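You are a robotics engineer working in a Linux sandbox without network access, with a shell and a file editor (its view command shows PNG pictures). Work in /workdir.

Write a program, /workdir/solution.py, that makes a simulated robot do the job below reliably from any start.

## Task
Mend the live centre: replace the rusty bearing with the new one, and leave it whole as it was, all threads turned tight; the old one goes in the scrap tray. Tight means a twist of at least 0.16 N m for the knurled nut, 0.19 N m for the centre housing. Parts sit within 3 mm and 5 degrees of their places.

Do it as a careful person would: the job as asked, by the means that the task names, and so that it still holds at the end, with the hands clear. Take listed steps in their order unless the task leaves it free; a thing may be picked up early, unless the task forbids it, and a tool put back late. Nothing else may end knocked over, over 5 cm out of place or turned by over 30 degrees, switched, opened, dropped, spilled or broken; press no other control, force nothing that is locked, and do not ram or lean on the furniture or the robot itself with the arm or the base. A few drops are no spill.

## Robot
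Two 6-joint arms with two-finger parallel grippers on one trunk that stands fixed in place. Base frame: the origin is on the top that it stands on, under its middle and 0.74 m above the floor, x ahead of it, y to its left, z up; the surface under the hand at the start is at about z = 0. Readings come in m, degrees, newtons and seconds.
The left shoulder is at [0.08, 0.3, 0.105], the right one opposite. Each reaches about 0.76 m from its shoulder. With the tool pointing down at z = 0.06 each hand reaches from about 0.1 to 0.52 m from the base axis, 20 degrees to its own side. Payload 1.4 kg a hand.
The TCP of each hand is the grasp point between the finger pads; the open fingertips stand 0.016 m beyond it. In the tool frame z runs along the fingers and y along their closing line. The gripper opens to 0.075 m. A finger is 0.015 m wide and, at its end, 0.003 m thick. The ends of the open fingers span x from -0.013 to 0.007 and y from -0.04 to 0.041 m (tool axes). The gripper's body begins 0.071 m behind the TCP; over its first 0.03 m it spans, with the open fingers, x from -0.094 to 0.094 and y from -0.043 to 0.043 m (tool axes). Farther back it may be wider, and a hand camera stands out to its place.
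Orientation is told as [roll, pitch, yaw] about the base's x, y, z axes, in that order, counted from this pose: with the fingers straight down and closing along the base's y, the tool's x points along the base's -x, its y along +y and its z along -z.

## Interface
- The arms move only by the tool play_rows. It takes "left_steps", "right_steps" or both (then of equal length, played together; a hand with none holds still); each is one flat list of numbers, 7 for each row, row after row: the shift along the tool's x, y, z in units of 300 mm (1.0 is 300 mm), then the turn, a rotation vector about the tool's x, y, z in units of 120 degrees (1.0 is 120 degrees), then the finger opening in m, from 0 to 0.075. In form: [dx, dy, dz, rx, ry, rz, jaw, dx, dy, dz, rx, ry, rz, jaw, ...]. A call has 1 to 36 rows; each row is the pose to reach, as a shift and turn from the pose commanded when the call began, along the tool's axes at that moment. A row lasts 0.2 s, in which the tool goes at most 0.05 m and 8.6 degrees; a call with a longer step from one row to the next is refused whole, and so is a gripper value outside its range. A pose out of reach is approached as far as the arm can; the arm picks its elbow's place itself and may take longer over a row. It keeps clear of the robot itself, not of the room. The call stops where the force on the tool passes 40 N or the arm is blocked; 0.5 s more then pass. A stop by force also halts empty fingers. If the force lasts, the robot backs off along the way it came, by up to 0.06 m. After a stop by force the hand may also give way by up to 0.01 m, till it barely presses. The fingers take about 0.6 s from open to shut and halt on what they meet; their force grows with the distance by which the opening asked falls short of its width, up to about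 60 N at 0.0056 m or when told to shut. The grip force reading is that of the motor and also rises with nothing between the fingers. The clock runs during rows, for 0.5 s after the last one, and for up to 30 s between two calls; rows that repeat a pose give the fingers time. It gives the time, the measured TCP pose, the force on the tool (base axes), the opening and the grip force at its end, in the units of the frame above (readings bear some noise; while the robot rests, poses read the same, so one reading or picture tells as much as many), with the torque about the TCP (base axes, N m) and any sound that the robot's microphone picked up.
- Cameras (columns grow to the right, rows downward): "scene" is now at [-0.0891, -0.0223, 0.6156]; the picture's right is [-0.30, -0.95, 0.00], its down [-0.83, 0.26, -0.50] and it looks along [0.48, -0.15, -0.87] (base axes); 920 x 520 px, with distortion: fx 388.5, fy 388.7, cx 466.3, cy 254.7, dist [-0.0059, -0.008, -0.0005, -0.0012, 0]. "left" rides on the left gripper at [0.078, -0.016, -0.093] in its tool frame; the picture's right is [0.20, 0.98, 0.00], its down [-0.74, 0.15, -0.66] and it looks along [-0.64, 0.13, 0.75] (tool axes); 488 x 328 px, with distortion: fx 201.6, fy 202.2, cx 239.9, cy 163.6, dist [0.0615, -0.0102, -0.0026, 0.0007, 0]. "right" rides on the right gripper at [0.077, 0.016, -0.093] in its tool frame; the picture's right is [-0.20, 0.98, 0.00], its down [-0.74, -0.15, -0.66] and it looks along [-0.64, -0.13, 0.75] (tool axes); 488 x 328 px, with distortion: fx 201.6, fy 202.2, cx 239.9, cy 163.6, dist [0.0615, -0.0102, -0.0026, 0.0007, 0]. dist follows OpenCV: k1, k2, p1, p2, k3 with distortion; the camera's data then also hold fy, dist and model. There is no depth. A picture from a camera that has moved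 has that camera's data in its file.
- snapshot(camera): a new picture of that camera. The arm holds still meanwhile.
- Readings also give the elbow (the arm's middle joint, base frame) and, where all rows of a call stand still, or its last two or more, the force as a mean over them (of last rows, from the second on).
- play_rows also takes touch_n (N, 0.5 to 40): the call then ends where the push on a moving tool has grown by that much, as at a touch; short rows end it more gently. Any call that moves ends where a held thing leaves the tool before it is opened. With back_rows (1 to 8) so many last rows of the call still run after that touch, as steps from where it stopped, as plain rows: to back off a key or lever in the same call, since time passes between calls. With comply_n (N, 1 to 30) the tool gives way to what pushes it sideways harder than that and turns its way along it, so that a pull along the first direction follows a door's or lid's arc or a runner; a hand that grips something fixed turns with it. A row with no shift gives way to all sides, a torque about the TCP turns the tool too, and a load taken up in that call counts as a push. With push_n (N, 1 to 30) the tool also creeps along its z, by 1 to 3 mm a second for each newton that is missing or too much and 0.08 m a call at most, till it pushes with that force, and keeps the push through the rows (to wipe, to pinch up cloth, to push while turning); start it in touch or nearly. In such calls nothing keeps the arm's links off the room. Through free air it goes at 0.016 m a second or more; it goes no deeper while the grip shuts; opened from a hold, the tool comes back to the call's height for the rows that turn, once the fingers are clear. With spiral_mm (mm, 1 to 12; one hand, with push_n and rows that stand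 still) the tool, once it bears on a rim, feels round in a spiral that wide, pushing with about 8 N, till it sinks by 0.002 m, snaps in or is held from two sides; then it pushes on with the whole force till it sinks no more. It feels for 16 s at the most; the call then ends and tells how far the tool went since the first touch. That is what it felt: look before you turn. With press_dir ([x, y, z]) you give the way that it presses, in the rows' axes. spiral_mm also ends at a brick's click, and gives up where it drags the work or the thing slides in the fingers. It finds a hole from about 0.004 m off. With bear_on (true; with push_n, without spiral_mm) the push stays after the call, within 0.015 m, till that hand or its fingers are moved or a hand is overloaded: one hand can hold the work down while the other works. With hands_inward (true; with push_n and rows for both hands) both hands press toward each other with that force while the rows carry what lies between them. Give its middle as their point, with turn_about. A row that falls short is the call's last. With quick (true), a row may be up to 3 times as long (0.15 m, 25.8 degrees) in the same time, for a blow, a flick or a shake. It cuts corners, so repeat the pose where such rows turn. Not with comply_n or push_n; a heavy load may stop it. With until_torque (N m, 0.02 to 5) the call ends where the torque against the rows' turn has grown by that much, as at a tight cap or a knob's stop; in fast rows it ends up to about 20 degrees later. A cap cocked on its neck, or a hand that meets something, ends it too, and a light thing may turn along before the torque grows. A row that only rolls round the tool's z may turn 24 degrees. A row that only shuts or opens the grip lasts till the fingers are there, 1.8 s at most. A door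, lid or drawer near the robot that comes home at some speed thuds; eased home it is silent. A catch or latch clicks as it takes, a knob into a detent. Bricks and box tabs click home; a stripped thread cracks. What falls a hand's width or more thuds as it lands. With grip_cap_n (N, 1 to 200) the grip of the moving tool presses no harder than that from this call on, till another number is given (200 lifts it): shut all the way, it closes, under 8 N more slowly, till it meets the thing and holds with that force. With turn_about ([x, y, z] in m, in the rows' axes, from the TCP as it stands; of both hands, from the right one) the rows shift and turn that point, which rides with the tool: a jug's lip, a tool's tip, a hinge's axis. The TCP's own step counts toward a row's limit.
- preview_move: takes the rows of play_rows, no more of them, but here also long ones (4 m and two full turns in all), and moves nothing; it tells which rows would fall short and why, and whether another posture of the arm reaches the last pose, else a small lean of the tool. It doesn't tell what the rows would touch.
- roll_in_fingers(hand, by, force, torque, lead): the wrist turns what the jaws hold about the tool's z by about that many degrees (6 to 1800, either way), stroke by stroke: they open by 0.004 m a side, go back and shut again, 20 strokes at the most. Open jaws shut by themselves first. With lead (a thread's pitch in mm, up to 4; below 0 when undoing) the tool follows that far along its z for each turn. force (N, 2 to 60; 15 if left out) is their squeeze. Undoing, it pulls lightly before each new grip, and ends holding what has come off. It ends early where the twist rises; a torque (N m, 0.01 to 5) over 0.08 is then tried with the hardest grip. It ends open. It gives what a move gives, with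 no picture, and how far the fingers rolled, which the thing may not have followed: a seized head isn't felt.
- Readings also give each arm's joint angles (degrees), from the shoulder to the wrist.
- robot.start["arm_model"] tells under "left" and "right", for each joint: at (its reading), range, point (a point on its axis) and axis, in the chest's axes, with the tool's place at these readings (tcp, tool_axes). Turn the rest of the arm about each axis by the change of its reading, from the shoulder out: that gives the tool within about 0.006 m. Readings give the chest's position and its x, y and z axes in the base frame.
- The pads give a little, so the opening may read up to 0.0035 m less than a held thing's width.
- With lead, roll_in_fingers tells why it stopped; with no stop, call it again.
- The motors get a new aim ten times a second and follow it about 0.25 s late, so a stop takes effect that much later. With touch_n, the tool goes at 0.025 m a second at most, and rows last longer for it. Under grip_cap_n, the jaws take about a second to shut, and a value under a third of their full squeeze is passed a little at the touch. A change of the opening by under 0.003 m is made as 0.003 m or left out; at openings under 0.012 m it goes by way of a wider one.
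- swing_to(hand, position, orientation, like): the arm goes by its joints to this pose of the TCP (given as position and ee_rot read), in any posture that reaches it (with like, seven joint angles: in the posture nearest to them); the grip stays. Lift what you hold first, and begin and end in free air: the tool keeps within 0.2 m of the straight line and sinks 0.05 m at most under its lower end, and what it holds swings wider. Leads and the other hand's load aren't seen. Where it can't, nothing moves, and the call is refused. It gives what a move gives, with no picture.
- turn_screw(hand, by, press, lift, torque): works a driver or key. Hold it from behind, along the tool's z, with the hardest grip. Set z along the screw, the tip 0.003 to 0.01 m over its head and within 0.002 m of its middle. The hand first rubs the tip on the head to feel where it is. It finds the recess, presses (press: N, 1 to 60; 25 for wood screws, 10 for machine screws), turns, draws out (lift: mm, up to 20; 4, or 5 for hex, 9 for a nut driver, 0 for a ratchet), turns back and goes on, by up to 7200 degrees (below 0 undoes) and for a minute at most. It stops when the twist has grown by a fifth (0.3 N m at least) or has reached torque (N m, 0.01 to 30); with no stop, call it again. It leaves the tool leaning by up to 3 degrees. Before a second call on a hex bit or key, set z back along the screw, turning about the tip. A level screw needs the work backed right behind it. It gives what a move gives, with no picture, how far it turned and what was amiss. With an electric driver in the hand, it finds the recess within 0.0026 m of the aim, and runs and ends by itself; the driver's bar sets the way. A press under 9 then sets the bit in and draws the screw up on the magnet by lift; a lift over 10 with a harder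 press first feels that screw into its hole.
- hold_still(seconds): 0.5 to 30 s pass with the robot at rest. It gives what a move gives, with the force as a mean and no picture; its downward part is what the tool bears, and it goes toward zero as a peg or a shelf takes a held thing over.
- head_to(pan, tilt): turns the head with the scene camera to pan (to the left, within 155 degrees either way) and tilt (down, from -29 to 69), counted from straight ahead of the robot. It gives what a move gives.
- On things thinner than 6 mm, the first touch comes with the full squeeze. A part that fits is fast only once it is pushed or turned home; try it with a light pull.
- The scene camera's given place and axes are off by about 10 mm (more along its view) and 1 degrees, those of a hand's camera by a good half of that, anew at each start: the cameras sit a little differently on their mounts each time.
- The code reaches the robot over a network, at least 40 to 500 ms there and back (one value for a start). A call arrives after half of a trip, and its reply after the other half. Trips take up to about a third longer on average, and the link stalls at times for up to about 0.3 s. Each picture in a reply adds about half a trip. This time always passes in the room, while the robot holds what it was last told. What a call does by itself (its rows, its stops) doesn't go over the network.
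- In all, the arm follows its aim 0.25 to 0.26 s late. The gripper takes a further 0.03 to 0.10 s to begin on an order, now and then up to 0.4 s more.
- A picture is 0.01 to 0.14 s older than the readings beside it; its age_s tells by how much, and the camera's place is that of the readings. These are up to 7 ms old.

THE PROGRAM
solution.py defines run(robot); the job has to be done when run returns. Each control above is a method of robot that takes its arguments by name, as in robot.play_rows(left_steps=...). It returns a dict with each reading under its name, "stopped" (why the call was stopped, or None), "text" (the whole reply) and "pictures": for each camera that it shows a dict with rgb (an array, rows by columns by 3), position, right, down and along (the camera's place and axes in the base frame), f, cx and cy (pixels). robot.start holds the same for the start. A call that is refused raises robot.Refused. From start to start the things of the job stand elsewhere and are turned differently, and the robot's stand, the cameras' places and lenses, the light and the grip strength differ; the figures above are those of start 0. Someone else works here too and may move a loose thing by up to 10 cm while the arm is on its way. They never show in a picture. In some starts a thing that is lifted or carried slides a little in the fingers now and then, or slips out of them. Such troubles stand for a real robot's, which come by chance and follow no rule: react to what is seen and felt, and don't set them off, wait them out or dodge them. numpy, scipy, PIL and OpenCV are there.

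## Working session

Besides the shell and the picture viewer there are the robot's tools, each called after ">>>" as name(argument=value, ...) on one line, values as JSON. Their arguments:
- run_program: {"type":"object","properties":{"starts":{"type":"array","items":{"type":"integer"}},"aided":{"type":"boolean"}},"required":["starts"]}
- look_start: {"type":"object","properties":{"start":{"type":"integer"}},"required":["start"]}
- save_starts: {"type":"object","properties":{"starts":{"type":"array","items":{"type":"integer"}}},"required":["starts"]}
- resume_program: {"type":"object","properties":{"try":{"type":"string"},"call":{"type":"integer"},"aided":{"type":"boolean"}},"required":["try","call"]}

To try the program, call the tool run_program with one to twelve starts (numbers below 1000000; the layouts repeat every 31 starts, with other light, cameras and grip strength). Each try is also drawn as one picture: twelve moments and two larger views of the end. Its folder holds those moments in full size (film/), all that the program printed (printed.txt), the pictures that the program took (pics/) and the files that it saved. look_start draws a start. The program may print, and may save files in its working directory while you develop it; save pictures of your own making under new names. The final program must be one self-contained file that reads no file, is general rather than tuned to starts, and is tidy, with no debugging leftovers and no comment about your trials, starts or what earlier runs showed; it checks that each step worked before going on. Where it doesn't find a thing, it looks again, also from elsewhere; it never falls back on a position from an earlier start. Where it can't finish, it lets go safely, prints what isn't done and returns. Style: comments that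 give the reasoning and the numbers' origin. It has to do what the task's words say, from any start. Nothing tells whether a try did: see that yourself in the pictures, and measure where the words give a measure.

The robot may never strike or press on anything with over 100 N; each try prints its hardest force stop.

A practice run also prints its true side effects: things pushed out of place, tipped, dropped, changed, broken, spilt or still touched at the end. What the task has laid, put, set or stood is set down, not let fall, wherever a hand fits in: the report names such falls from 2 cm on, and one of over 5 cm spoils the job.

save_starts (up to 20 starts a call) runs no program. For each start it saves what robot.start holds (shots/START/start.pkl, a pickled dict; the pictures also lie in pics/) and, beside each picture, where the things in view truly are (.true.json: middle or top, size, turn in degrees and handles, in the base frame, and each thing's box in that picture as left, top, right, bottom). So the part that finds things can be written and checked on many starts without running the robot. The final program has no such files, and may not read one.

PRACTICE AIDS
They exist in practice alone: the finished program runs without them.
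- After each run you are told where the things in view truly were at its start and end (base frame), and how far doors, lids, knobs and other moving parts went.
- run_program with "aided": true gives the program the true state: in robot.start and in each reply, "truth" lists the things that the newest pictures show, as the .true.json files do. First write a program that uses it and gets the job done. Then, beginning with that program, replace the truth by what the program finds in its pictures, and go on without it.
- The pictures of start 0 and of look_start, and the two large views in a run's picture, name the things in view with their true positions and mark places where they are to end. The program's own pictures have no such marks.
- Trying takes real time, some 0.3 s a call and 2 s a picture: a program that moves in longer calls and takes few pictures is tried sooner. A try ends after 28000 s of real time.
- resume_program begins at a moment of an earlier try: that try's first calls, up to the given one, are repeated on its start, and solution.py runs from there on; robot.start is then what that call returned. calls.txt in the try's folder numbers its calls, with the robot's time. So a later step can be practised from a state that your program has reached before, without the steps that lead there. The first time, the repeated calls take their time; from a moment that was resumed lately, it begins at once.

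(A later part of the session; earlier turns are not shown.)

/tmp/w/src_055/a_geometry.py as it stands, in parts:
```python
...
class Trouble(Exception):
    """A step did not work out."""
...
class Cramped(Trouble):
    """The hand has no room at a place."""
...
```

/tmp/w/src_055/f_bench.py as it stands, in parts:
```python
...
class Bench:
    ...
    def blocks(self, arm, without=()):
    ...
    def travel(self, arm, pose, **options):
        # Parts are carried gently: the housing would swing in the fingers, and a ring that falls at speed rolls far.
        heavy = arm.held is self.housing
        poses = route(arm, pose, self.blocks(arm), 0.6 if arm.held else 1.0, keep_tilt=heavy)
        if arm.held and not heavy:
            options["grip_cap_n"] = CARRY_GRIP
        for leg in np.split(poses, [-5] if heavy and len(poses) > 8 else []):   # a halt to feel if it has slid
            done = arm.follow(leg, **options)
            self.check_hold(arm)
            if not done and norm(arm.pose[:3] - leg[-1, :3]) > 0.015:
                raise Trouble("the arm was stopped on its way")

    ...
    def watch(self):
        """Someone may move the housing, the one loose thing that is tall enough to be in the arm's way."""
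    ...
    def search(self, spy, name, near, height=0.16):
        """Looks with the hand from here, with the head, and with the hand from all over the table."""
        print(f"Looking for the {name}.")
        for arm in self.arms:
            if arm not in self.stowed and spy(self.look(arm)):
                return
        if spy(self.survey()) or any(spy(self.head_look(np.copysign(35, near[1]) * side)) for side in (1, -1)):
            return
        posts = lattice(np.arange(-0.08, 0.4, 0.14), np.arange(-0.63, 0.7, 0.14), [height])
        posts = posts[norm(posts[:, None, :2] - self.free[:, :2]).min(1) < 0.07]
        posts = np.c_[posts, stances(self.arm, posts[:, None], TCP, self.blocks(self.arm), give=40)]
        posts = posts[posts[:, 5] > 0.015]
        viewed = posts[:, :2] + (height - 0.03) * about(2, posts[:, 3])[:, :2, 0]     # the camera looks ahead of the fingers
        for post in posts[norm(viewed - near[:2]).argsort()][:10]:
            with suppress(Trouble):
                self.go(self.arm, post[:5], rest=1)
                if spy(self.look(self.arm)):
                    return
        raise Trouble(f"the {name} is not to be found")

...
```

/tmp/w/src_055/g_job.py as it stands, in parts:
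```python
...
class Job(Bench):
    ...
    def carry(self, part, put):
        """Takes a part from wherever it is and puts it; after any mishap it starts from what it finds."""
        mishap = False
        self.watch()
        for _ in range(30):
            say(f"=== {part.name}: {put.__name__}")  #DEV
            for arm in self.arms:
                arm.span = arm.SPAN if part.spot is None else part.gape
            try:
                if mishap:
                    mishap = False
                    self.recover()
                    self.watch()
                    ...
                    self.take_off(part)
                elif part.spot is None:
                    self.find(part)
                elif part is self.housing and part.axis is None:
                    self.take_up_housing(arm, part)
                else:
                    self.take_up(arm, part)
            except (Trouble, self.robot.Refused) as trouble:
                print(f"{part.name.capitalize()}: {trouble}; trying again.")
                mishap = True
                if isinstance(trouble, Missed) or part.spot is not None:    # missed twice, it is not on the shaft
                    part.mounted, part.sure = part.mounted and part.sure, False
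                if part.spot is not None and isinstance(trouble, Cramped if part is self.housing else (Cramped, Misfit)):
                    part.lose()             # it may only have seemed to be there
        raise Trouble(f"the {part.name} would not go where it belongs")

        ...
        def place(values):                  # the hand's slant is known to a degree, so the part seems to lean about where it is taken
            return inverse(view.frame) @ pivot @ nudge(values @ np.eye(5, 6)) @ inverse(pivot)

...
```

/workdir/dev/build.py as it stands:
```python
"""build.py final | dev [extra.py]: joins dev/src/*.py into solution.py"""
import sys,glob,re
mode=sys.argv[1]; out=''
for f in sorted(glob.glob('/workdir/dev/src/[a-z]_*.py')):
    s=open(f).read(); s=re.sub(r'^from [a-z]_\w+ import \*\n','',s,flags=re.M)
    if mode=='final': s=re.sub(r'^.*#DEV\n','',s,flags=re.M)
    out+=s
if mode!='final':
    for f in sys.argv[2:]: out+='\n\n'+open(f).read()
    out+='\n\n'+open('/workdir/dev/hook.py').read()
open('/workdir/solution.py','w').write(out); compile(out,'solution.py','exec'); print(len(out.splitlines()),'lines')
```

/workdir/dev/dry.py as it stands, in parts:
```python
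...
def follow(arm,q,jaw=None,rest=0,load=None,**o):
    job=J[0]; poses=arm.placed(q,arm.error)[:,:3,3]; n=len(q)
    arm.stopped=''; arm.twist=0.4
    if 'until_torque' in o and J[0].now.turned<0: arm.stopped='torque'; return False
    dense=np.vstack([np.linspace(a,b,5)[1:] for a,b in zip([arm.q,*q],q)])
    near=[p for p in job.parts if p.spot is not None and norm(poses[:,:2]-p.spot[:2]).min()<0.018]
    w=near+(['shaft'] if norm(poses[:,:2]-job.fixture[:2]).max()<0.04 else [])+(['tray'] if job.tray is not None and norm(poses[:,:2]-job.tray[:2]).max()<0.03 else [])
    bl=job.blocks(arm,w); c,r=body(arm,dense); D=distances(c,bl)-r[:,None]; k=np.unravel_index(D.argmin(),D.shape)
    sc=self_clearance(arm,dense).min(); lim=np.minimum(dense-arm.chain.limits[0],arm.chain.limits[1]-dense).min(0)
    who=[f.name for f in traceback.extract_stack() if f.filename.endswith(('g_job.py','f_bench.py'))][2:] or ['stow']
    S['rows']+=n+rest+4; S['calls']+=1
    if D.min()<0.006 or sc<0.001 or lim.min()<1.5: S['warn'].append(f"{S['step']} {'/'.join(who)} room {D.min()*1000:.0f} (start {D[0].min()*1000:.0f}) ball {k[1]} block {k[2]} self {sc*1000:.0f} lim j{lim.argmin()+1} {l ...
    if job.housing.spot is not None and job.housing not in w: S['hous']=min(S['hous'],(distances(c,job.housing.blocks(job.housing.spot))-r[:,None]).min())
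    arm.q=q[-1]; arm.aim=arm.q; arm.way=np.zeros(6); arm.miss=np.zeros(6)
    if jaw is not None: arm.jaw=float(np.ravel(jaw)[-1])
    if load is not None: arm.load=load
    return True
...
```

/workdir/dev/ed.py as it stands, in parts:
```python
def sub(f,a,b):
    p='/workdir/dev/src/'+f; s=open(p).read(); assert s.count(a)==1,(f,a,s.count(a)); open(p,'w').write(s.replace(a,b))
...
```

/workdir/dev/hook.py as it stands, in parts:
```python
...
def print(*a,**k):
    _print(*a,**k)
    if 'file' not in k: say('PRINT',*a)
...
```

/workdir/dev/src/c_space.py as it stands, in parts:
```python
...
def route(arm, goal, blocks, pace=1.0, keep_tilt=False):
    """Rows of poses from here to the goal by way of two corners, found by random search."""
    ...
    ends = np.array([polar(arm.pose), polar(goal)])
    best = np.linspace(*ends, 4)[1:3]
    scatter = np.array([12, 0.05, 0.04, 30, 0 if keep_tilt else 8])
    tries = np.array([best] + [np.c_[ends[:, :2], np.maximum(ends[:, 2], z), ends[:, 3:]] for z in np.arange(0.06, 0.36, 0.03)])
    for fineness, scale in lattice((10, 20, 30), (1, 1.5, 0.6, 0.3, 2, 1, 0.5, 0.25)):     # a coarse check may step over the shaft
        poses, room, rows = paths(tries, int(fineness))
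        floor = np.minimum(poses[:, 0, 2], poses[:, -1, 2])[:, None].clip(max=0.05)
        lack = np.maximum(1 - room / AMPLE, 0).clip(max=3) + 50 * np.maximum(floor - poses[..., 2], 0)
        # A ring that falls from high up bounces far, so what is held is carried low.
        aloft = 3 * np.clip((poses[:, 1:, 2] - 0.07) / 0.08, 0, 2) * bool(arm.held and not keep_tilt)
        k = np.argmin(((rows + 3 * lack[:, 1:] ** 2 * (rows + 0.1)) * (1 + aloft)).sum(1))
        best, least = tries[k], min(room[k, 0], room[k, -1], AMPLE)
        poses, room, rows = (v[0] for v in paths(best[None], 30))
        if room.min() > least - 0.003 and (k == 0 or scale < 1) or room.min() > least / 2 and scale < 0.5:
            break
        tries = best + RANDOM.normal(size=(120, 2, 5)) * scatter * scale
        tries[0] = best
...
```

```bash
cd /workdir; cat dev/hook.py; cat dev/src/b_arm.py
```

```text
# ---- development harness
import pickle as _pk, time as _time, traceback as _tb, copy as _copy
np.set_printoptions(precision=2,suppress=True,linewidth=220)
_OUT=[None]; _LAST={'clock':0,'n':0,'truth':None,'pic':0}
def say(*a):
    if _OUT[0] is None: _OUT[0]=open('out.txt','w')
    print(*a,file=_OUT[0],flush=True)
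_print=print
def print(*a,**k):
    _print(*a,**k)
    if 'file' not in k: say('PRINT',*a)
def _pack(r):
    r=dict(r); r['pictures']={k:{**v,'rgb':cv2.imencode('.png',v['rgb'])[1]} for k,v in (r.get('pictures') or {}).items()}; return r
def _unpack(r):
    r=dict(r); r['pictures']={k:{**v,'rgb':cv2.imdecode(v['rgb'],-1)} for k,v in r['pictures'].items()}; return r
def truth(name):
    for t in _LAST['truth'] or []:
        if name in t['name']: return t
_VIEWS=[]
def keep_view(v,name):
    flush_views(); _VIEWS.append((v,f"v{_LAST['n']:03d}_{name}.jpg"))
def flush_views():
    import os,sys; sys.path.insert(0,'/workdir/dev'); import viz
    os.makedirs('views',exist_ok=True)
    while _VIEWS:
        v,n=_VIEWS.pop(); viz.save(viz.draw(v,2),'views/'+n)
def tint_of(view,shape,placed):
    px=view.pixels(apply(shape.facing(placed),shape.spots)); ok=view.shows(px)
    return 'tint '+str(np.median(view.sample(view.layers,px)[ok],0)[:3]) if ok.any() else ''
def check_held(arm):
    key={'knurled nut':'nut','green seal':'seal','red bearing':'red','distance ring':'distance','thrust race':'thrust','brass spacer':'brass'}.get(arm.held.name,arm.held.name); t=truth(key)
    if t:
        M=arm.tool@arm.grasp; c=M[:3,3]+M[:3,2]*arm.held.height/2; say('  held est-true mm',(c-t['centre'])*1000,'tilt est',round(np.degrees(np.arccos(M[2,2])),1),'true',t['tilt'])
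class Logged:
    def __init__(s,robot,write=True):
        s.robot=robot; s.start=robot.start; s.Refused=robot.Refused; s.f=open('log.pkl','wb') if write else None; s.keep('start',{},robot.start); s.seen={}
    def keep(s,name,kw,r):
        if s.f: _pk.dump((name,kw,_pack(r)),s.f); s.f.flush()
        if r.get('truth'): _LAST['truth']=r['truth']
    def __getattr__(s,name):
        def call(**kw):
            try: r=getattr(s.robot,name)(**kw)
            except s.Refused as e:
                say('   REFUSED',name,str(e)[:300])
                if s.f: _pk.dump((name,kw,{'refused':str(e),'pictures':{}}),s.f)
                raise
            s.keep(name,kw,r); _LAST['n']+=1; _LAST['clock']=r.get('clock',_LAST['clock'])
            extra=[l for l in r['text'].split('\n') if l and not l.startswith(('left_','right_','clock','chest','head pan','truth','right joints allow','left joints allow','stops so far'))]
            side='left' if 'left_steps' in kw or kw.get('hand')=='left' else 'right'
            if name=='snapshot': say(f"    #{_LAST['n']} snapshot {kw['camera']}")
            elif side+'_position' in r: say(f"    #{_LAST['n']} t={r['clock']} {name[:5]} {side[0]} n={len(kw.get(side+'_steps',[]))//7} p={(np.array(r[side+'_position'])*1000).round(1).tolist()} e={r[side+'_ee_rot']} F={r[side+'_contact_force']} Tz={r[side+'_ft_torque'][2]} o={r[side+'_opening']} g={r[side+'_grip_force']}",extra or '')
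            for t in r.get('truth') or []:
                if 'centre' in t:
                    v=(t['centre'],t.get('tilt')); o=s.seen.get(t['name'])
                    if o is None or np.abs(np.subtract(o[0],v[0])).max()>0.0011 or abs((o[1] or 0)-(v[1] or 0))>1:
                        s.seen[t['name']]=v; say(f"        T {t['name']} {t['centre']} tilt {t.get('tilt')} z {t.get('foot_top_z')}")
            return r
        return call
_run=run
def run(robot):
    t=_time.time(); c=_time.process_time()
    try: _run(Logged(robot))
    except Exception: say(_tb.format_exc()); raise
    finally: flush_views(); say('END sim',_LAST['clock'],'calls',_LAST['n'],'real',round(_time.time()-t),'cpu',round(_time.process_time()-c))
from a_geometry import *


# ---------------------------------------------------------------- one arm

class Arm:
    """Moves one arm along poses, making up for its soft joints.

    The tool truly is where it would be with `error` added to the model: six joint offsets, a shift
    of the base and two tilts of it.  Each look at the fixture improves that estimate, as in a
    Kalman filter with the mean `steady` and the covariance `doubt`.
    """
    # A joint gives way by its torque over STIFFNESS (N m / rad), and friction leaves it short of
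    # its aim by SHORTFALL (going up, going down).  Both are ratios of aims to readings.
    STIFFNESS = np.array([80, 80, 80, 10, 10, 10.0])
    SHORTFALL = np.array([[0.55, 1.1, 0.9, 1.25, 1.0, 1.05], [-0.55, -1.3, -1.0, -1.15, -1.0, -1.05]])
    PLAY = np.array([0.27, 0.07, 0.03, 0.13, 0.15, 0.15])   # a link trails its motor so far, by the hand camera
    # The usual error and its spread: "2 to 6 degrees" in all, most of it in the light wrist.
    USUAL = np.array([0, 0.4, 0.4, 0, -0.6, 0, 0, 0, 0, -0.2, -0.8])
    SPREAD = np.array([0.6, 0.7, 0.7, 2.6, 1.4, 3.2, 0.03, 0.03, 0.03, 0.35, 0.35])
    DRIFT = np.array([0.15, 0.2, 0.2, 0.35, 0.3, 0.5, 0.0003, 0.0003, 0.0003, 0.02, 0.02])    # from look to look
    SHY = np.array([[1.0], [-1.0]])         # an aim right at a joint's end counts as out of reach
    SPAN = 0.053                            # the opening round the widest ring

    def __init__(self, robot, side):
        self.robot, self.side = robot, side
        self.chain = Chain(robot.start["arm_model"][side], np.array(robot.start["chest position"]))
        self.base = self.chain.base[:2]
        self.error, self.steady, self.doubt, self.calibrated = self.USUAL, self.USUAL, np.diag(self.SPREAD ** 2), False
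        self.trust_middle()
        self.shortfall = self.SHORTFALL.copy()
        self.berth, self.barred = 0.0, []   # more room to its own body, and the poses that taught it
        self.span = self.SPAN               # the opening that its room is reckoned with
        self.whim = 0.0                     # the yaw it prefers, counted from its own line
        self.load = 0.0                     # weight in the fingers, N
        self.held = self.grasp = None       # the part in the fingers, and its frame in the tool's
        self.taken = self.pinch = None      # that frame as it was taken; the opening when it was last seen
        self.at_shaft = False               # what it holds is round the shaft or right over it
        self.camera = self.told_camera = None   # the camera's frame in the tool's: true, and as told
        self.camera_share = 0.0             # how much of the fingers' outline bears that out
        self.table = None                   # the table's colour in that camera
        self.aim, self.adrift = None, True  # the commanded joint angles; whether they are only a guess
        self.read(robot.start)
        self.jaw = min(self.opening, 0.075)

    def read(self, reply):
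        def reading(name):
            return np.array(reply[f"{self.side}_{name}"], float)
        R = Rotation.from_euler("xyz", reading("ee_rot"), degrees=True).as_matrix() @ TOOL_DOWN
        # The angles and the pose are rounded separately, so their mean is finer than either.
        self.take_in((self.chain.mirror(reading("joint angles")[Chain.REAL]) + self.chain.joints(frame(reading("position"), R))) / 2)
        self.opening, self.twist, self.stopped = float(reading("opening")), reading("ft_torque")[2], reply.get("stopped") or ""

    def take_in(self, motors):
        self.q = motors if self.aim is None else motors - self.PLAY * np.tanh((self.aim - motors) / 0.4)

    def footing(self, error):
        foot = frame(np.r_[self.base, 0])
        return foot @ frame(error[..., 6:9], about(0, error[..., 9]) @ about(1, error[..., 10])) @ inverse(foot)

    def placed(self, readings, error):
        """The tool's true frames at these readings."""
        return self.footing(error) @ self.chain.forward(readings + error[..., :6])

    def trust_middle(self):
        """In the middle of its reach the hand is only "some millimetres" off, so the errors cancel there."""
        middle = np.r_[self.base + [0.34, 0], 0.12, 0, 0]
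        steps = np.r_[np.zeros((1, 11)), np.diag(0.01 * self.SPREAD)]
        off = self.placed(self.chain.joints(tool_frame(middle)), self.steady + steps)[:, :3, 3] - middle[:3]
        slopes = (off[1:] - off[0]).T / (0.01 * self.SPREAD)
        gain = self.doubt @ slopes.T @ np.linalg.inv(slopes @ self.doubt @ slopes.T + 0.003 ** 2 * np.eye(3))
        self.error = self.steady = self.steady + gain @ ([-0.001, 0, 0.002] - off[0])
        self.doubt = self.doubt - gain @ slopes @ self.doubt

    def learn(self, error, before, after):
        """Takes in the error that a look gave, with its covariances before and after the look."""
        gain = self.doubt @ np.linalg.inv(before)
        self.steady, self.doubt = self.steady + gain @ (error - self.steady), self.doubt - gain @ (before - after) @ gain.T
        self.error, self.calibrated = error, True

    @property
    def tool(self):
        return self.placed(self.q, self.error)

    @property
    def pose(self):
        return pose_of(self.tool)

    def bearing_to(self, point):
        return atand(point[..., 1] - self.base[1], point[..., 0] - self.base[0])

    def joints(self, poses):
        """The readings at these poses.  Up high joint 4 runs out, and the tool leans outward as it must."""
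        M = inverse(self.footing(self.error)) @ tool_frame(poses)
        for _ in range(6):
            q = self.chain.joints(M) - self.error[:6]
            excess = np.clip(q[..., 3] - self.chain.limits[1, 3] + 2.5, 0, 25)
            if excess.max() < 0.3:
                break
            M[..., :3, :3] = about(2, q[..., 0]) @ about(1, -excess) @ about(2, -q[..., 0]) @ M[..., :3, :3]
        return q

    def sag(self, q, load):
        z = self.chain.forward(q + np.r_[np.zeros((1, 6)), 0.01 * np.eye(6)])[:, 2, 3]
        return np.degrees(load * (z[1:] - z[0]) / np.radians(0.01) / self.STIFFNESS)

    def play(self, aims, jaws, **options):
        """Sends joint aims as rows; tells whether they ran to their end."""
        M = self.chain.forward(np.r_[[self.aim], aims])
        steps = nudge_of(inverse(M[:-1]) @ M[1:])
        # Quick rows may be 0.15 m and 25.8 degrees long; a row that is split comes out a little longer.
        sizes = np.maximum(norm(steps[:, :3]) / 0.12, norm(steps[:, 3:]) / np.radians(25))
        parts = np.where(sizes < 1, 1, 1.3 * sizes + 1).astype(int)
        aims = np.vstack([np.linspace(a, b, n + 1)[1:] for a, b, n in zip([self.aim, *aims], aims, parts)])
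        jaws = np.repeat(np.broadcast_to(jaws, len(parts)), parts)
        for first in range(0, len(aims), 36):
            some = slice(first, first + 36)
            rows = nudge_of(inverse(self.chain.forward(self.aim)) @ self.chain.forward(aims[some]))
            rows = np.c_[rows[:, :3] / 0.3, rows[:, 3:] / np.radians(120), jaws[some]]
            reply = self.robot.play_rows(**{self.side + "_steps": rows.ravel().tolist()}, quick=True, **options)
            done = not (reply["stopped"] or "as far as the arm can" in reply["text"])
            self.aim, self.jaw = aims[some][-1] if done else None, jaws[some][-1]
            self.read(reply)
            if not done:
                self.load *= "left the tool" not in self.stopped
                if "would meet" in reply["text"]:
                    self.balk(aims[-1])
                return False
        return True

    def balk(self, aim):
        """The robot keeps wider of its own body than was reckoned; such a pose is avoided from now on."""
        self.berth = min(self.berth + 0.003, 0.009)
        self.barred.append(pose_of(self.placed(aim, self.error)))
        if norm(self.pose[:3] - self.barred[-1][:3]) > 0.02:     # an aim leads the hand by up to 1 cm
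            raise Trouble("the arm would meet the robot's own body")

    def anchor(self):
        """Rows count from the commanded pose; this makes it known by commanding the present one."""
        self.aim = np.clip(self.q + self.sag(self.q, self.load), *self.chain.limits + self.SHY)
        M, like = self.chain.forward(self.aim), np.zeros(7)
        like[Chain.REAL] = self.chain.mirror(self.aim)
        angles = Rotation.from_matrix(M[:3, :3] @ TOOL_DOWN).as_euler("xyz", degrees=True)
        try:
            self.read(self.robot.swing_to(hand=self.side, position=M[:3, 3].tolist(),
                                          orientation=angles.tolist(), like=like.tolist()))
            self.adrift = False
        except self.robot.Refused:          # too near its own body: right to a degree until the next move
            self.adrift = True

    def follow(self, poses, **options):
        return self.steer(self.joints(np.array(poses)), **options)

    def steer(self, goals, jaw=None, rest=0, load=None, learn=0.0, **options):
        """One row to a set of angles, and `rest` more at the last; each joint is led by its shortfall."""
        def band(q, weight):                # friction grows with the load on shoulder and elbow
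            return self.shortfall + np.outer([0.4, -0.4], np.abs(self.sag(q, weight)) * [0, 1, 1, 0, 0, 0])
        if self.aim is None or self.adrift:
            self.anchor()
        load = self.load if load is None else load
        lead = np.clip(self.aim - self.q - self.sag(self.q, self.load), *band(self.q, self.load)[::-1])
        last, way, aims = self.q.copy(), np.zeros(6), []
        for q in goals:
            going = np.abs(q - last) > 0.06
            way[going], last[going] = np.sign(q - last)[going], q[going]
            up, down = band(q, load)
            aims.append(q + np.select([way > 0, way < 0], [up, down], lead) + self.sag(q, load))
        self.load = load
        aims = np.clip(aims, *self.chain.limits + self.SHY)
        # The fingers move in rows of their own, which last until they are there.
        rows = [(self.aim, self.jaw)]
        for aim, opening in zip(aims, np.broadcast_to(self.jaw if jaw is None else jaw, len(aims))):
            rows += [(rows[-1][0], opening)] * int(abs(opening - rows[-1][1]) > 1e-4) + [(aim, opening)]
        done = self.play(*map(np.array, zip(*rows[1:], *rows[-1:] * rest)), **options)
        if done and learn:
            for j in np.flatnonzero(way):
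                self.shortfall[int(way[j] < 0), j] += learn * np.clip(goals[-1, j] - self.q[j], -0.8, 0.8)
            self.shortfall = np.clip(self.shortfall, self.SHORTFALL - 1.2, self.SHORTFALL + 1.2)
        return done

    def line(self, pose, step=0.02, **options):
        here = self.pose
        change = pose - here
        change[3] = wrap(change[3])
        n = int(max(norm(change[:3]) / step, norm(change[3:]) / 12)) + 1
        shares = np.r_[np.arange(1, n), [n - 0.25] * (n > 1), n] / n    # a short last row ends gently
        return self.follow(here + shares[:, None] * change, **options)

    def settle(self, pose, within=0.002):
        """Goes to a pose in free air; the joints stick and slip, so it may take a few goes."""
        for _ in range(3):
            if norm(self.pose[:3] - pose[:3]) > within:
                self.line(pose, rest=2, learn=0.3)

    def plumb(self, point, target, beyond):
        """Lowers a point of the tool through a target just below it, to within about 0.6 mm.

        Only the light wrist joints aim, always arriving from the same side.  Then only the shoulder
        moves, which near its own height goes straight down, while friction holds all the others.
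        """
        wrist, shoulder, usual = np.array([0, 0, 0, 1, 1, 0]), np.array([0, 1, 0, 0, 0, 0]), self.shortfall.copy()
        for tries_left in range(5, -1, -1):
            at = apply(self.placed(self.q + np.r_[np.zeros((1, 6)), 0.01 * np.eye(6)], self.error), point[None])[:, 0]
            slopes = (at[1:] - at[0]).T / 0.01
            turn = np.linalg.pinv(slopes * (wrist + shoulder)) @ (target - at[0])
            say("  plumb miss", (slopes @ (turn * wrist) * 1000)[:2], "over", round((at[0, 2] - target[2]) * 1000, 1))  #DEV
            if norm(slopes @ (turn * wrist)) < 0.0006 or not tries_left:
                break
            self.steer(self.q + wrist * (turn.clip(-2.5, 2.5) - [[1.5], [1.5], [0.4], [0]]), rest=1, learn=0.7)
        check_held(self)  #DEV
        self.steer(self.q + shoulder * (turn - beyond / slopes[2, 1]) * np.linspace(0, 1, 5)[1:, None], rest=1)
        self.shortfall = usual

    def touch_down(self, pose, beyond=0.014):
        """Lowers to a pose and on until something bears the hand; gives the height over the pose."""
        for depth in np.arange(0.005, beyond, 0.004):
            self.line(moved(pose, -depth * UP), step=0.008, rest=1)
            over = self.pose[2] - pose[2]
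            if over + depth > 0.003:        # in free air the hand ends within 2 mm of its aim
                break
        say(f"  touch: over {over*1000:.1f} depth {depth*1000:.0f} side {(self.pose-pose)[:2]*1000}")  #DEV
        return over

    def grip(self, jaw, **options):
        """Stops pushing, then moves the fingers."""
        self.follow([self.pose] * 2, jaw=[self.jaw, jaw], **options)

    def shut_on(self, part, force):
        self.grip(0.0, grip_cap_n=force)
        if not self.has(part):
            raise (Missed if self.opening < part.width else Misfit)(f"the fingers shut to {self.opening * 1000:.0f} mm, which is not its width")

    def has(self, part, slid=False):
        """The pads give by about 1 mm; a tapered part gets narrower as it slides out."""
        return self.jaw == 0 and -0.002 - slid * part.taper < self.opening + 0.001 - part.width < 0.002

    @property
    def held_at(self):
        return (self.tool @ self.grasp)[:3, 3]
```

```bash
cd /workdir; sed -n 1,45p dev/src/a_geometry.py
```

```text
"""Mend the live centre: strip it down to the rusty bearing, swap that, and build it up again.

The head camera lays out the table.  One arm does the job, steered by its hand camera: each look
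at the fixture corrects the arm's joint offsets, and each loose part is looked at before it is
taken.  Lengths are in m, angles in degrees, unless a comment says otherwise.  A "pose" is
[x, y, z, yaw, tilt] of the TCP; a positive tilt leans the fingers away from the hand camera.
"""
from contextlib import suppress
from dataclasses import dataclass

import cv2
import numpy as np
from scipy.spatial import KDTree
from scipy.spatial.transform import Rotation

UP = np.array([0.0, 0.0, 1.0])
TOOL_DOWN = np.diag([-1.0, 1.0, -1.0])      # the tool's axes where ee_rot reads zero
RANDOM = np.random.default_rng(0)


class Trouble(Exception):
    """A step did not work out."""


class Misfit(Trouble):
    """The fingers shut on something that has not the part's width."""


class Missed(Misfit):
    """The fingers shut on less than the part."""


class Cramped(Trouble):
    """The hand has no room at a place."""


# ---------------------------------------------------------------- geometry

def sind(a):
    return np.sin(np.radians(a))


def cosd(a):
    return np.cos(np.radians(a))
```

```bash
cd /workdir; cat dev/src/e_things.py | sed -n 1,140p
```

```text
from d_vision import *


# ---------------------------------------------------------------- the things, as measured in pictures

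PITCH = 0.0015                              # of both threads
SHOULDER, SHAFT_TOP = 0.114, 0.126          # between these heights the shaft is the nut's thinner thread
TIP = 0.016                                 # the fingertips stand this far beyond the TCP
TIP_HALF = 0.006                            # half their width
PLATE, PLATE_TOP = (0.045, 0.062), 0.010
CLAMP, CLAMP_TOP = (0.026, 0.032), 0.034
TRAY, TRAY_TOP, TRAY_FLOOR = (0.065, 0.050), 0.025, 0.004
LEAFLET, LEAFLET_TOP, LEAFLET_LEAN = (0.210, 0.0755), 0.265, 29.5     # a sheet that leans back over its foot
LEAFLET_HEEL = 0.042                        # the foot goes this much farther back
BORE = 0.008
BEVEL = 0.00015                             # a ring's rounded edges show so far inside its corners
RING_GRIP, HARD_GRIP = 35, 200              # N; 200 lifts the cap
RING_SLACK = (0.95, 0.3, 0.15)              # a flat top may mirror the dark hand or a lamp, so its lightness says little


@dataclass(eq=False)
class Part:
    """A ring of the stack.  Its frame is in the middle of its underside."""
    name: str
    radius: float
    height: float
    seat: float                             # the height of its underside when it is in place
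    tint: tuple                             # of the band halfway across its top
    band: tuple = None                      # a polished ring mirrors the table but for this band of its top
    drop: float = 0                         # the band's colour goes so far down the sides
    turns: float = 0                        # of its thread
    turned: float = 0                       # how many of them are undone
    mounted: bool = True                    # on the shaft
    spot: np.ndarray = None                 # where it was last seen: under its waist, as low as it reaches
    axis: np.ndarray = None                 # given where it does not stand upright on the bare table
    not_at: tuple = ()                      # where it seemed to be, and could not be had
    shift: np.ndarray = None                # how far off the axis it seemed to be when it was on it
    sure: bool = True                       # false after a fall, until the fingers have had it again
    weight, grip, taper, reversible = 0.0, RING_GRIP, 0.0, True
    # How it may come to rest, as [height of its lowest point, level rotation vector]: flat on the
    # table, the tray's floor, the plate or another ring; leaning; or on its edge.
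    LIES = np.roll(np.vstack([np.outer([0, TRAY_FLOOR, PLATE_TOP, 0.02], UP), circle(np.pi / 2, 0, 12, 0, 165),
                              *(circle(np.radians(18 * k), 0, 2 + 4 * k) for k in (1, 2, 3, 4))]), 1, 1)

    @property
    def balls(self):
        return np.c_[circle(self.radius - 0.006, self.height / 2, 4), [0.007] * 4]

    @property
    def width(self):
        return 2 * self.radius

    @property
    def gape(self):                         # the opening for going round it
        return self.width + 0.018

    @property
    def waist(self):
        return self.height / 2

    def waist_height(self, axis):
        """Over its lowest point."""
        return self.radius * norm(axis[..., :2]) + self.waist * np.abs(axis[..., 2])

    def lying(self, values):
        """Its frames for [spot, level rotation vector]."""
        M = nudge(values @ np.eye(5, 6))
        M[..., :3, 3] += self.waist_height(M[..., :3, 2])[..., None] * UP - self.waist * M[..., :3, 2]
        return M

    def askew(self, yaw):
        """The share of its axis that lies along the closing line of a hand with this yaw."""
        return np.abs(about(2, yaw)[..., 1] @ self.axis)

    def pick_up(self):
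        self.spot, self.axis, self.not_at, self.mounted, self.sure = None, None, (), False, True

    def lose(self):
        self.spot, self.axis, self.not_at = None, None, (*self.not_at, self.spot)

    def fall_on_shaft(self):
        self.pick_up()
        self.mounted, self.turned, self.sure = True, self.turns, False

    def blocks(self, at):
        if self.axis is None:
            return self.upright_blocks(at)
        long = self.height / 2 * norm(self.axis[:2]) + self.radius * abs(self.axis[2])
        return [block(at + (self.height / 2 - self.waist) * self.axis, (long, self.radius), 0,
                      at[2] + 2 * self.waist_height(self.axis), atand(self.axis[1], self.axis[0]))]

    def upright_blocks(self, at):
        return [block(at, radius=self.radius, top=at[2] + self.height)]

    def tumbled_shape(self):
        """As it looks on any ground and from any side.  Spots inside its wall always show on it."""
        r, h = self.radius - BEVEL, self.height
        face = ([arc(self.band[1], h, 0, 330, 12, HUE), arc(self.band[0], h, 0, 315, 8, HUE, (-1, 0))] if self.band and not self.drop
                else [arc(0.006 if self.turns else BORE - 0.0003, h, 0, 315, 8, ANY)])
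        return Shape(lambda eye: np.vstack([arc(r, 0, -75, 75, 12, ANY), arc(r, h, 105, 255, 12, ANY), flanks(eye, r, 0, h, 5, ANY), *face]),
                     circle(np.mean(self.band), h, 12) if self.band else circle((r + BORE) / 2, h / 2, 12), self.tint, RING_SLACK, round=True)

    def shape(self, ground=TABLE, on_shaft=False):
        r, h = self.radius, self.height
        inner, outer = self.band or (BORE, r)
        far = 115 if on_shaft else 172      # the shaft hides the far side
        if self.band:
            edges = [arc(outer, h - self.drop, -75, 75, 12, HUE), arc(outer, h, 95, far, 6, HUE), arc(outer, h, -far, -95, 6, HUE)]
            if inner > BORE + 0.001 or not on_shaft:
                edges.append(arc(inner, h, -75, 75, 7, HUE, (-1, 0)))
            if not on_shaft:
                edges.append(arc(inner, h - self.drop, 110, 250, 6, HUE, (-1, 0)))
        else:
            edges = [arc(r - BEVEL, BEVEL, -80, 80, 14, ground), arc(r - BEVEL, h - BEVEL, -70, 70, 5, ANY),
                     arc(r - BEVEL, h - BEVEL, 95, far, 7, ground), arc(r - BEVEL, h - BEVEL, -far, -95, 7, ground)]
        return Shape(lambda eye: np.vstack(edges), circle((inner + outer) / 2, h, 12, -far, far), self.tint, RING_SLACK, round=True)


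class Housing(Part):
    weight, grip, taper, width, gape = 7.5, HARD_GRIP, 0.008, 0.0237, 0.06      # the width is the shank's, where it is held
    SHANK, BAND, BODY = 0.011, (0.051, 0.079), 0.093
    waist, reversible, LIES = np.mean(BAND), False, np.roll(circle(np.pi / 2, 0, 48), 1, 1)

    @property
    def balls(self):
        return np.array([[0, 0, z, self.radius + 0.003] for z in (0.02, 0.05, 0.08)])

    def upright_blocks(self, at):
        return [block(at, radius=self.radius, top=at[2] + self.BODY), block(at, radius=self.SHANK, top=at[2] + self.height)]

    def tumbled_shape(self):
        upright = self.shape()
        return Shape(lambda eye: np.vstack([upright.outline(eye), flanks(eye, self.radius, 0, self.BAND[0], 8, ANY), arc(self.radius, 0, -70, 70, 8, ANY)]),
                     upright.spots, self.tint, RING_SLACK, round=True)

    def shape(self, ground=TABLE, on_shaft=False):
        r, (low, high) = self.radius, self.BAND

        def outline(eye):
            return np.vstack([flanks(eye, r, low, high, 8, DARK), arc(r, low, -70, 70, 14, DARK, (0, -1)),
```

```bash
cd /workdir; python3 - <<'E'
import sys; sys.path.insert(0,'/workdir/dev')
from ed import *
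sub('f_bench.py','''        # Parts are carried gently: the housing would swing in the fingers, and a ring that falls at speed rolls far.
        heavy = arm.held is self.housing
        poses = route(arm, pose, self.blocks(arm), 0.6 if arm.held else 1.0, keep_tilt=heavy)
''','''        heavy = arm.held is self.housing    # it would swing in the fingers if it were tipped or hurried
        poses = route(arm, pose, self.blocks(arm), 0.6 if heavy else 1.0, keep_tilt=heavy)
''')
sub('c_space.py',"# A ring that falls from high up bounces far, so what is held is carried low.","# A ring that falls from high up bounces far, so rings are carried low.")
sub('a_geometry.py','''class Cramped(Trouble):
    """The hand has no room at a place."""
''','''class Cramped(Trouble):
    """The hand has no room at a place."""


class Lost(Trouble):
    """A whole search has not shown the thing."""
''')
sub('f_bench.py','''raise Trouble(f"the {name} is not to be found")''','''raise Lost(f"the {name} is not to be found")''')
sub('g_job.py','''        mishap = False
        self.watch()
''','''        mishap, searches = False, 0
        self.watch()
''')
sub('g_job.py','''                print(f"{part.name.capitalize()}: {trouble}; trying again.")
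                mishap = True
''','''                mishap, searches = True, searches + isinstance(trouble, Lost)
                if searches == 4:           # it has left the table
                    raise
                print(f"{part.name.capitalize()}: {trouble}; trying again.")
''')
E
grep -n "is not to be found\|Lost" dev/src/*.py; export OMP_NUM_THREADS=1; python3 /tmp/w/expo.py 1 6 13 24 22 7
```

```text
dev/src/a_geometry.py:37:class Lost(Trouble):
dev/src/f_bench.py:391:        raise Lost(f"the {name} is not to be found")
dev/src/g_job.py:75:                mishap, searches = True, searches + isinstance(trouble, Lost)
1 ok 0 []
6 ok 0 []
13 ok 0 []
24 ok 0 []
22 ok 0 []
    draw_out new bearing right [ 0.144 -0.199  0.   ] [ 0.144 -0.239  0.   ]
7 ok 0 []
nut park     high s 1.17  weighted 1.29  all 3.13
ring park    high s 4.27  weighted 4.71  all 13.77
ring scrap   high s 1.73  weighted 1.56  all 4.13
new mount    high s 0.90  weighted 0.90  all 2.63
ring mount   high s 5.13  weighted 5.41  all 9.87
nut mount    high s 0.97  weighted 0.99  all 1.77
sum [14.17 14.87 35.3 ]
dip below ends mm [0. 0. 0. 0. 0. 0. 0. 0. 0. 0. 0. 0. 0. 0.] least [11. 11. 11. 11. 11. 11. 11. 11. 12. 12. 12. 12. 12. 12.] 85 rows 7.776470588235294
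```

```bash
cd /workdir; python3 dev/build.py dev
```

```text
2236 lines
```

>>> run_program(starts=[176,177,178,179,180,181,182,183,184,185,186,187], aided=true)

```text
start 176: the program ran to its end; ended at 792 s after 450 calls; force stops 0; side effects: none; picture: runs/057_start176/film.png
truly, at the start (base frame, m): new bearing middle [0.19, 0.204, 0.006], turned 97.0 degrees; centre housing middle [0.19, 0.09, 0.124], turned -90.0 degrees; scrap top [0.2, -0.24, 0.004], turned -88.0 degrees; leaflet middle [0.418, 0.112, 0.133], turned -91.0 degrees; scrap tray middle [0.2, -0.24, 0.013], turned -88.0 degrees
truly, at the end (base frame, m): centre housing middle [0.19, 0.09, 0.124], turned 128.0 degrees; rusty bearing middle [0.198, -0.241, 0.01], turned 93.0 degrees; scrap top [0.2, -0.24, 0.004], turned -88.0 degrees; leaflet middle [0.418, 0.112, 0.133], turned -91.0 degrees; scrap tray middle [0.2, -0.24, 0.013], turned -88.0 degrees
The knurled nut is tight: it stood a twist of 0.76 N m.
The centre housing is tight: it stood a twist of 0.41 N m.
The live centre is mended.

start 177: the program ran to its end; ended at 801 s after 460 calls; force stops 0; side effects: none; picture: runs/057_start177/film.png
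truly, at the start (base frame, m): new bearing middle [0.137, 0.081, 0.006], turned -164.0 degrees; centre housing middle [0.19, 0.19, 0.124], turned -90.0 degrees; scrap top [0.2, -0.14, 0.004], turned -88.0 degrees; leaflet middle [0.438, 0.245, 0.133], turned -107.0 degrees; scrap tray middle [0.2, -0.14, 0.013], turned -88.0 degrees
truly, at the end (base frame, m): centre housing middle [0.19, 0.19, 0.124], turned 142.0 degrees; rusty bearing middle [0.196, -0.141, 0.01], turned -22.0 degrees; scrap top [0.2, -0.14, 0.004], turned -88.0 degrees; leaflet middle [0.438, 0.245, 0.133], turned -107.0 degrees; scrap tray middle [0.2, -0.14, 0.013], turned -88.0 degrees
The knurled nut is tight: it stood a twist of 0.47 N m.
The centre housing is tight: it stood a twist of 0.68 N m.
The live centre is mended.

start 178: the program ran to its end; ended at 775 s after 472 calls; force stops 0; side effects: none; picture: runs/057_start178/film.png
truly, at the start (base frame, m): new bearing middle [0.215, -0.172, 0.006], turned -80.0 degrees; centre housing middle [0.14, -0.16, 0.124], turned -90.0 degrees; scrap top [0.15, -0.49, 0.004], turned -88.0 degrees; leaflet middle [0.44, -0.192, 0.133], turned -98.0 degrees; scrap tray middle [0.15, -0.49, 0.013], turned -88.0 degrees
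truly, at the end (base frame, m): centre housing middle [0.14, -0.16, 0.124], turned 163.0 degrees; rusty bearing middle [0.149, -0.486, 0.01], turned 157.0 degrees; scrap top [0.15, -0.49, 0.004], turned -88.0 degrees; leaflet middle [0.44, -0.192, 0.133], turned -98.0 degrees
Looking again: the arm was stopped on its way.
The knurled nut did not go on; trying again.
The knurled nut is tight: it stood a twist of 0.61 N m.
The centre housing is tight: it stood a twist of 0.48 N m.
The live centre is mended.

start 179: the program ran to its end; ended at 754 s after 447 calls; force stops 0; side effects: none; picture: runs/057_start179/film.png
truly, at the start (base frame, m): new bearing middle [0.238, 0.222, 0.006], turned 104.0 degrees; centre housing middle [0.19, -0.11, 0.124], turned -90.0 degrees; scrap tray middle [0.2, -0.44, 0.013], turned -88.0 degrees; leaflet middle [0.389, -0.031, 0.133], turned -91.0 degrees
truly, at the end (base frame, m): new bearing middle [0.19, -0.11, 0.058], turned -99.0 degrees; brass sleeve middle [0.19, -0.11, 0.07], turned -86.0 degrees; knurled nut middle [0.19, -0.11, 0.121], turned -60.0 degrees; centre housing middle [0.19, -0.11, 0.124], turned 129.0 degrees; rusty bearing middle [0.201, -0.435, 0.01], turned 163.0 degrees; scrap top [0.2, -0.44, 0.004], turned -88.0 degrees; leaflet middle [0.389, -0.031, 0.133], turned -91.0 degrees
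The knurled nut is tight: it stood a twist of 0.76 N m.
The centre housing is tight: it stood a twist of 0.58 N m.
The live centre is mended.

start 180: the program ran to its end; ended at 756 s after 428 calls; force stops 0; side effects: none; picture: runs/057_start180/film.png
truly, at the start (base frame, m): new bearing middle [0.209, 0.073, 0.006], turned 175.0 degrees; centre housing middle [0.19, -0.11, 0.124], turned -90.0 degrees; scrap tray middle [0.2, -0.44, 0.013], turned -88.0 degrees; leaflet middle [0.408, -0.004, 0.133], turned -77.0 degrees
truly, at the end (base frame, m): centre housing middle [0.19, -0.11, 0.124], turned 129.0 degrees; rusty bearing middle [0.199, -0.437, 0.01], turned 159.0 degrees; scrap top [0.2, -0.44, 0.004], turned -88.0 degrees; leaflet middle [0.408, -0.004, 0.133], turned -77.0 degrees
The knurled nut is tight: it stood a twist of 0.56 N m.
The centre housing is tight: it stood a twist of 0.48 N m.
The live centre is mended.

start 181: the program ran to its end; ended at 908 s after 471 calls; force stops 0; side effects: none; picture: runs/057_start181/film.png
truly, at the start (base frame, m): new bearing middle [0.132, 0.174, 0.006], turned 110.0 degrees; centre housing middle [0.19, 0.09, 0.124], turned -90.0 degrees; scrap top [0.2, -0.24, 0.004], turned -88.0 degrees; scrap tray middle [0.2, -0.24, 0.013], turned -88.0 degrees; leaflet middle [0.419, 0.011, 0.133], turned -99.0 degrees
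truly, at the end (base frame, m): centre housing middle [0.19, 0.09, 0.124], turned 129.0 degrees; rusty bearing middle [0.201, -0.241, 0.01], turned -49.0 degrees; scrap top [0.2, -0.24, 0.004], turned -88.0 degrees; scrap tray middle [0.2, -0.24, 0.013], turned -88.0 degrees; leaflet middle [0.419, 0.011, 0.133], turned -99.0 degrees
The knurled nut did not go on; trying again.
The knurled nut is tight: it stood a twist of 0.86 N m.
The centre housing is tight: it stood a twist of 0.53 N m.
The live centre is mended.

start 182: the program ran to its end; ended at 728 s after 447 calls; force stops 0; side effects: none; picture: runs/057_start182/film.png
truly, at the start (base frame, m): new bearing middle [0.167, 0.083, 0.006], turned -175.0 degrees; centre housing middle [0.19, -0.11, 0.124], turned -90.0 degrees; leaflet middle [0.45, -0.21, 0.133], turned -84.0 degrees; scrap tray middle [0.2, -0.44, 0.013], turned -88.0 degrees
truly, at the end (base frame, m): centre housing middle [0.19, -0.11, 0.124], turned 143.0 degrees; rusty bearing middle [0.199, -0.437, 0.01], turned 168.0 degrees; scrap top [0.2, -0.44, 0.004], turned -88.0 degrees; leaflet middle [0.45, -0.21, 0.133], turned -84.0 degrees
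The knurled nut is tight: it stood a twist of 0.27 N m.
Centre housing: the centre housing slipped out; trying again.
The centre housing is tight: it stood a twist of 0.33 N m.
The live centre is mended.

start 183: the program ran to its end; ended at 804 s after 486 calls; force stops 0; side effects: none; picture: runs/057_start183/film.png
truly, at the start (base frame, m): new bearing middle [0.074, 0.163, 0.006], turned -179.0 degrees; centre housing middle [0.19, 0.09, 0.124], turned -90.0 degrees; scrap top [0.2, -0.24, 0.004], turned -88.0 degrees; leaflet middle [0.414, 0.129, 0.133], turned -102.0 degrees; scrap tray middle [0.2, -0.24, 0.013], turned -88.0 degrees
truly, at the end (base frame, m): centre housing middle [0.19, 0.09, 0.124], turned 150.0 degrees; rusty bearing middle [0.195, -0.243, 0.01], turned 124.0 degrees; scrap top [0.2, -0.24, 0.004], turned -88.0 degrees; leaflet middle [0.414, 0.129, 0.133], turned -102.0 degrees; scrap tray middle [0.2, -0.24, 0.013], turned -88.0 degrees
The knurled nut did not go on; trying again.
The knurled nut did not go on; trying again.
The knurled nut is tight: it stood a twist of 0.33 N m.
The centre housing is tight: it stood a twist of 0.38 N m.
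The live centre is mended.

start 184: the program ran to its end; ended at 728 s after 455 calls; force stops 1, the hardest at 40 N; side effects: none; picture: runs/057_start184/film.png
truly, at the start (base frame, m): new bearing middle [0.198, 0.084, 0.006], turned 156.0 degrees; centre housing middle [0.19, -0.11, 0.124], turned -90.0 degrees; scrap tray middle [0.2, -0.44, 0.013], turned -88.0 degrees; leaflet middle [0.409, -0.015, 0.133], turned -78.0 degrees
truly, at the end (base frame, m): centre housing middle [0.19, -0.11, 0.124], turned 129.0 degrees; rusty bearing middle [0.196, -0.436, 0.01], turned 162.0 degrees; scrap top [0.2, -0.44, 0.004], turned -88.0 degrees; leaflet middle [0.409, -0.015, 0.133], turned -78.0 degrees
Thrust race: the thrust race slipped out; trying again.
Red bearing: the red bearing slipped out; trying again.
Looking for the red bearing.
The knurled nut is tight: it stood a twist of 0.48 N m.
The centre housing is tight: it stood a twist of 0.62 N m.
The live centre is mended.

start 185: the program ran to its end; ended at 752 s after 450 calls; force stops 0; side effects: none; picture: runs/057_start185/film.png
truly, at the start (base frame, m): new bearing middle [0.066, -0.137, 0.006], turned 152.0 degrees; centre housing middle [0.141, -0.085, 0.124], turned -45.0 degrees; scrap top [0.382, -0.311, 0.004], turned -43.0 degrees; scrap tray middle [0.382, -0.311, 0.013], turned -43.0 degrees; leaflet middle [0.254, 0.074, 0.133], turned -31.0 degrees
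truly, at the end (base frame, m): centre housing middle [0.141, -0.085, 0.124], turned -163.0 degrees; rusty bearing middle [0.374, -0.313, 0.01], turned -114.0 degrees; scrap top [0.382, -0.311, 0.004], turned -43.0 degrees; leaflet middle [0.254, 0.074, 0.133], turned -31.0 degrees; scrap tray middle [0.382, -0.311, 0.013], turned -43.0 degrees
The knurled nut is tight: it stood a twist of 0.76 N m.
The centre housing is tight: it stood a twist of 0.41 N m.
The live centre is mended.

start 186: the program ran to its end; ended at 790 s after 492 calls; force stops 0; side effects: none; picture: runs/057_start186/film.png
truly, at the start (base frame, m): new bearing middle [0.106, 0.034, 0.006], turned -109.0 degrees; centre housing middle [0.14, -0.16, 0.124], turned -90.0 degrees; scrap tray middle [0.15, -0.49, 0.013], turned -88.0 degrees; leaflet middle [0.352, -0.253, 0.133], turned -82.0 degrees
truly, at the end (base frame, m): centre housing middle [0.14, -0.16, 0.124], turned -178.0 degrees; rusty bearing middle [0.151, -0.479, 0.01], turned 159.0 degrees; scrap top [0.15, -0.49, 0.004], turned -88.0 degrees; leaflet middle [0.352, -0.253, 0.133], turned -82.0 degrees
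The knurled nut is tight: it stood a twist of 0.27 N m.
The centre housing is tight: it stood a twist of 0.50 N m.
The live centre is mended.

start 187: the program ran to its end; ended at 829 s after 452 calls; force stops 1, the hardest at 40 N; side effects: none; picture: runs/057_start187/film.png
truly, at the start (base frame, m): new bearing middle [0.225, 0.278, 0.006], turned 112.0 degrees; centre housing middle [0.19, 0.19, 0.124], turned -90.0 degrees; scrap top [0.2, -0.14, 0.004], turned -88.0 degrees; leaflet middle [0.468, 0.167, 0.133], turned -84.0 degrees; scrap tray middle [0.2, -0.14, 0.013], turned -88.0 degrees
truly, at the end (base frame, m): centre housing middle [0.19, 0.19, 0.124], turned 131.0 degrees; rusty bearing middle [0.196, -0.138, 0.01], turned -35.0 degrees; scrap top [0.2, -0.14, 0.004], turned -88.0 degrees; leaflet middle [0.468, 0.167, 0.133], turned -84.0 degrees; scrap tray middle [0.2, -0.14, 0.013], turned -88.0 degrees
The knurled nut is tight: it stood a twist of 0.70 N m.
The centre housing is tight: it stood a twist of 0.35 N m.
The live centre is mended.
```

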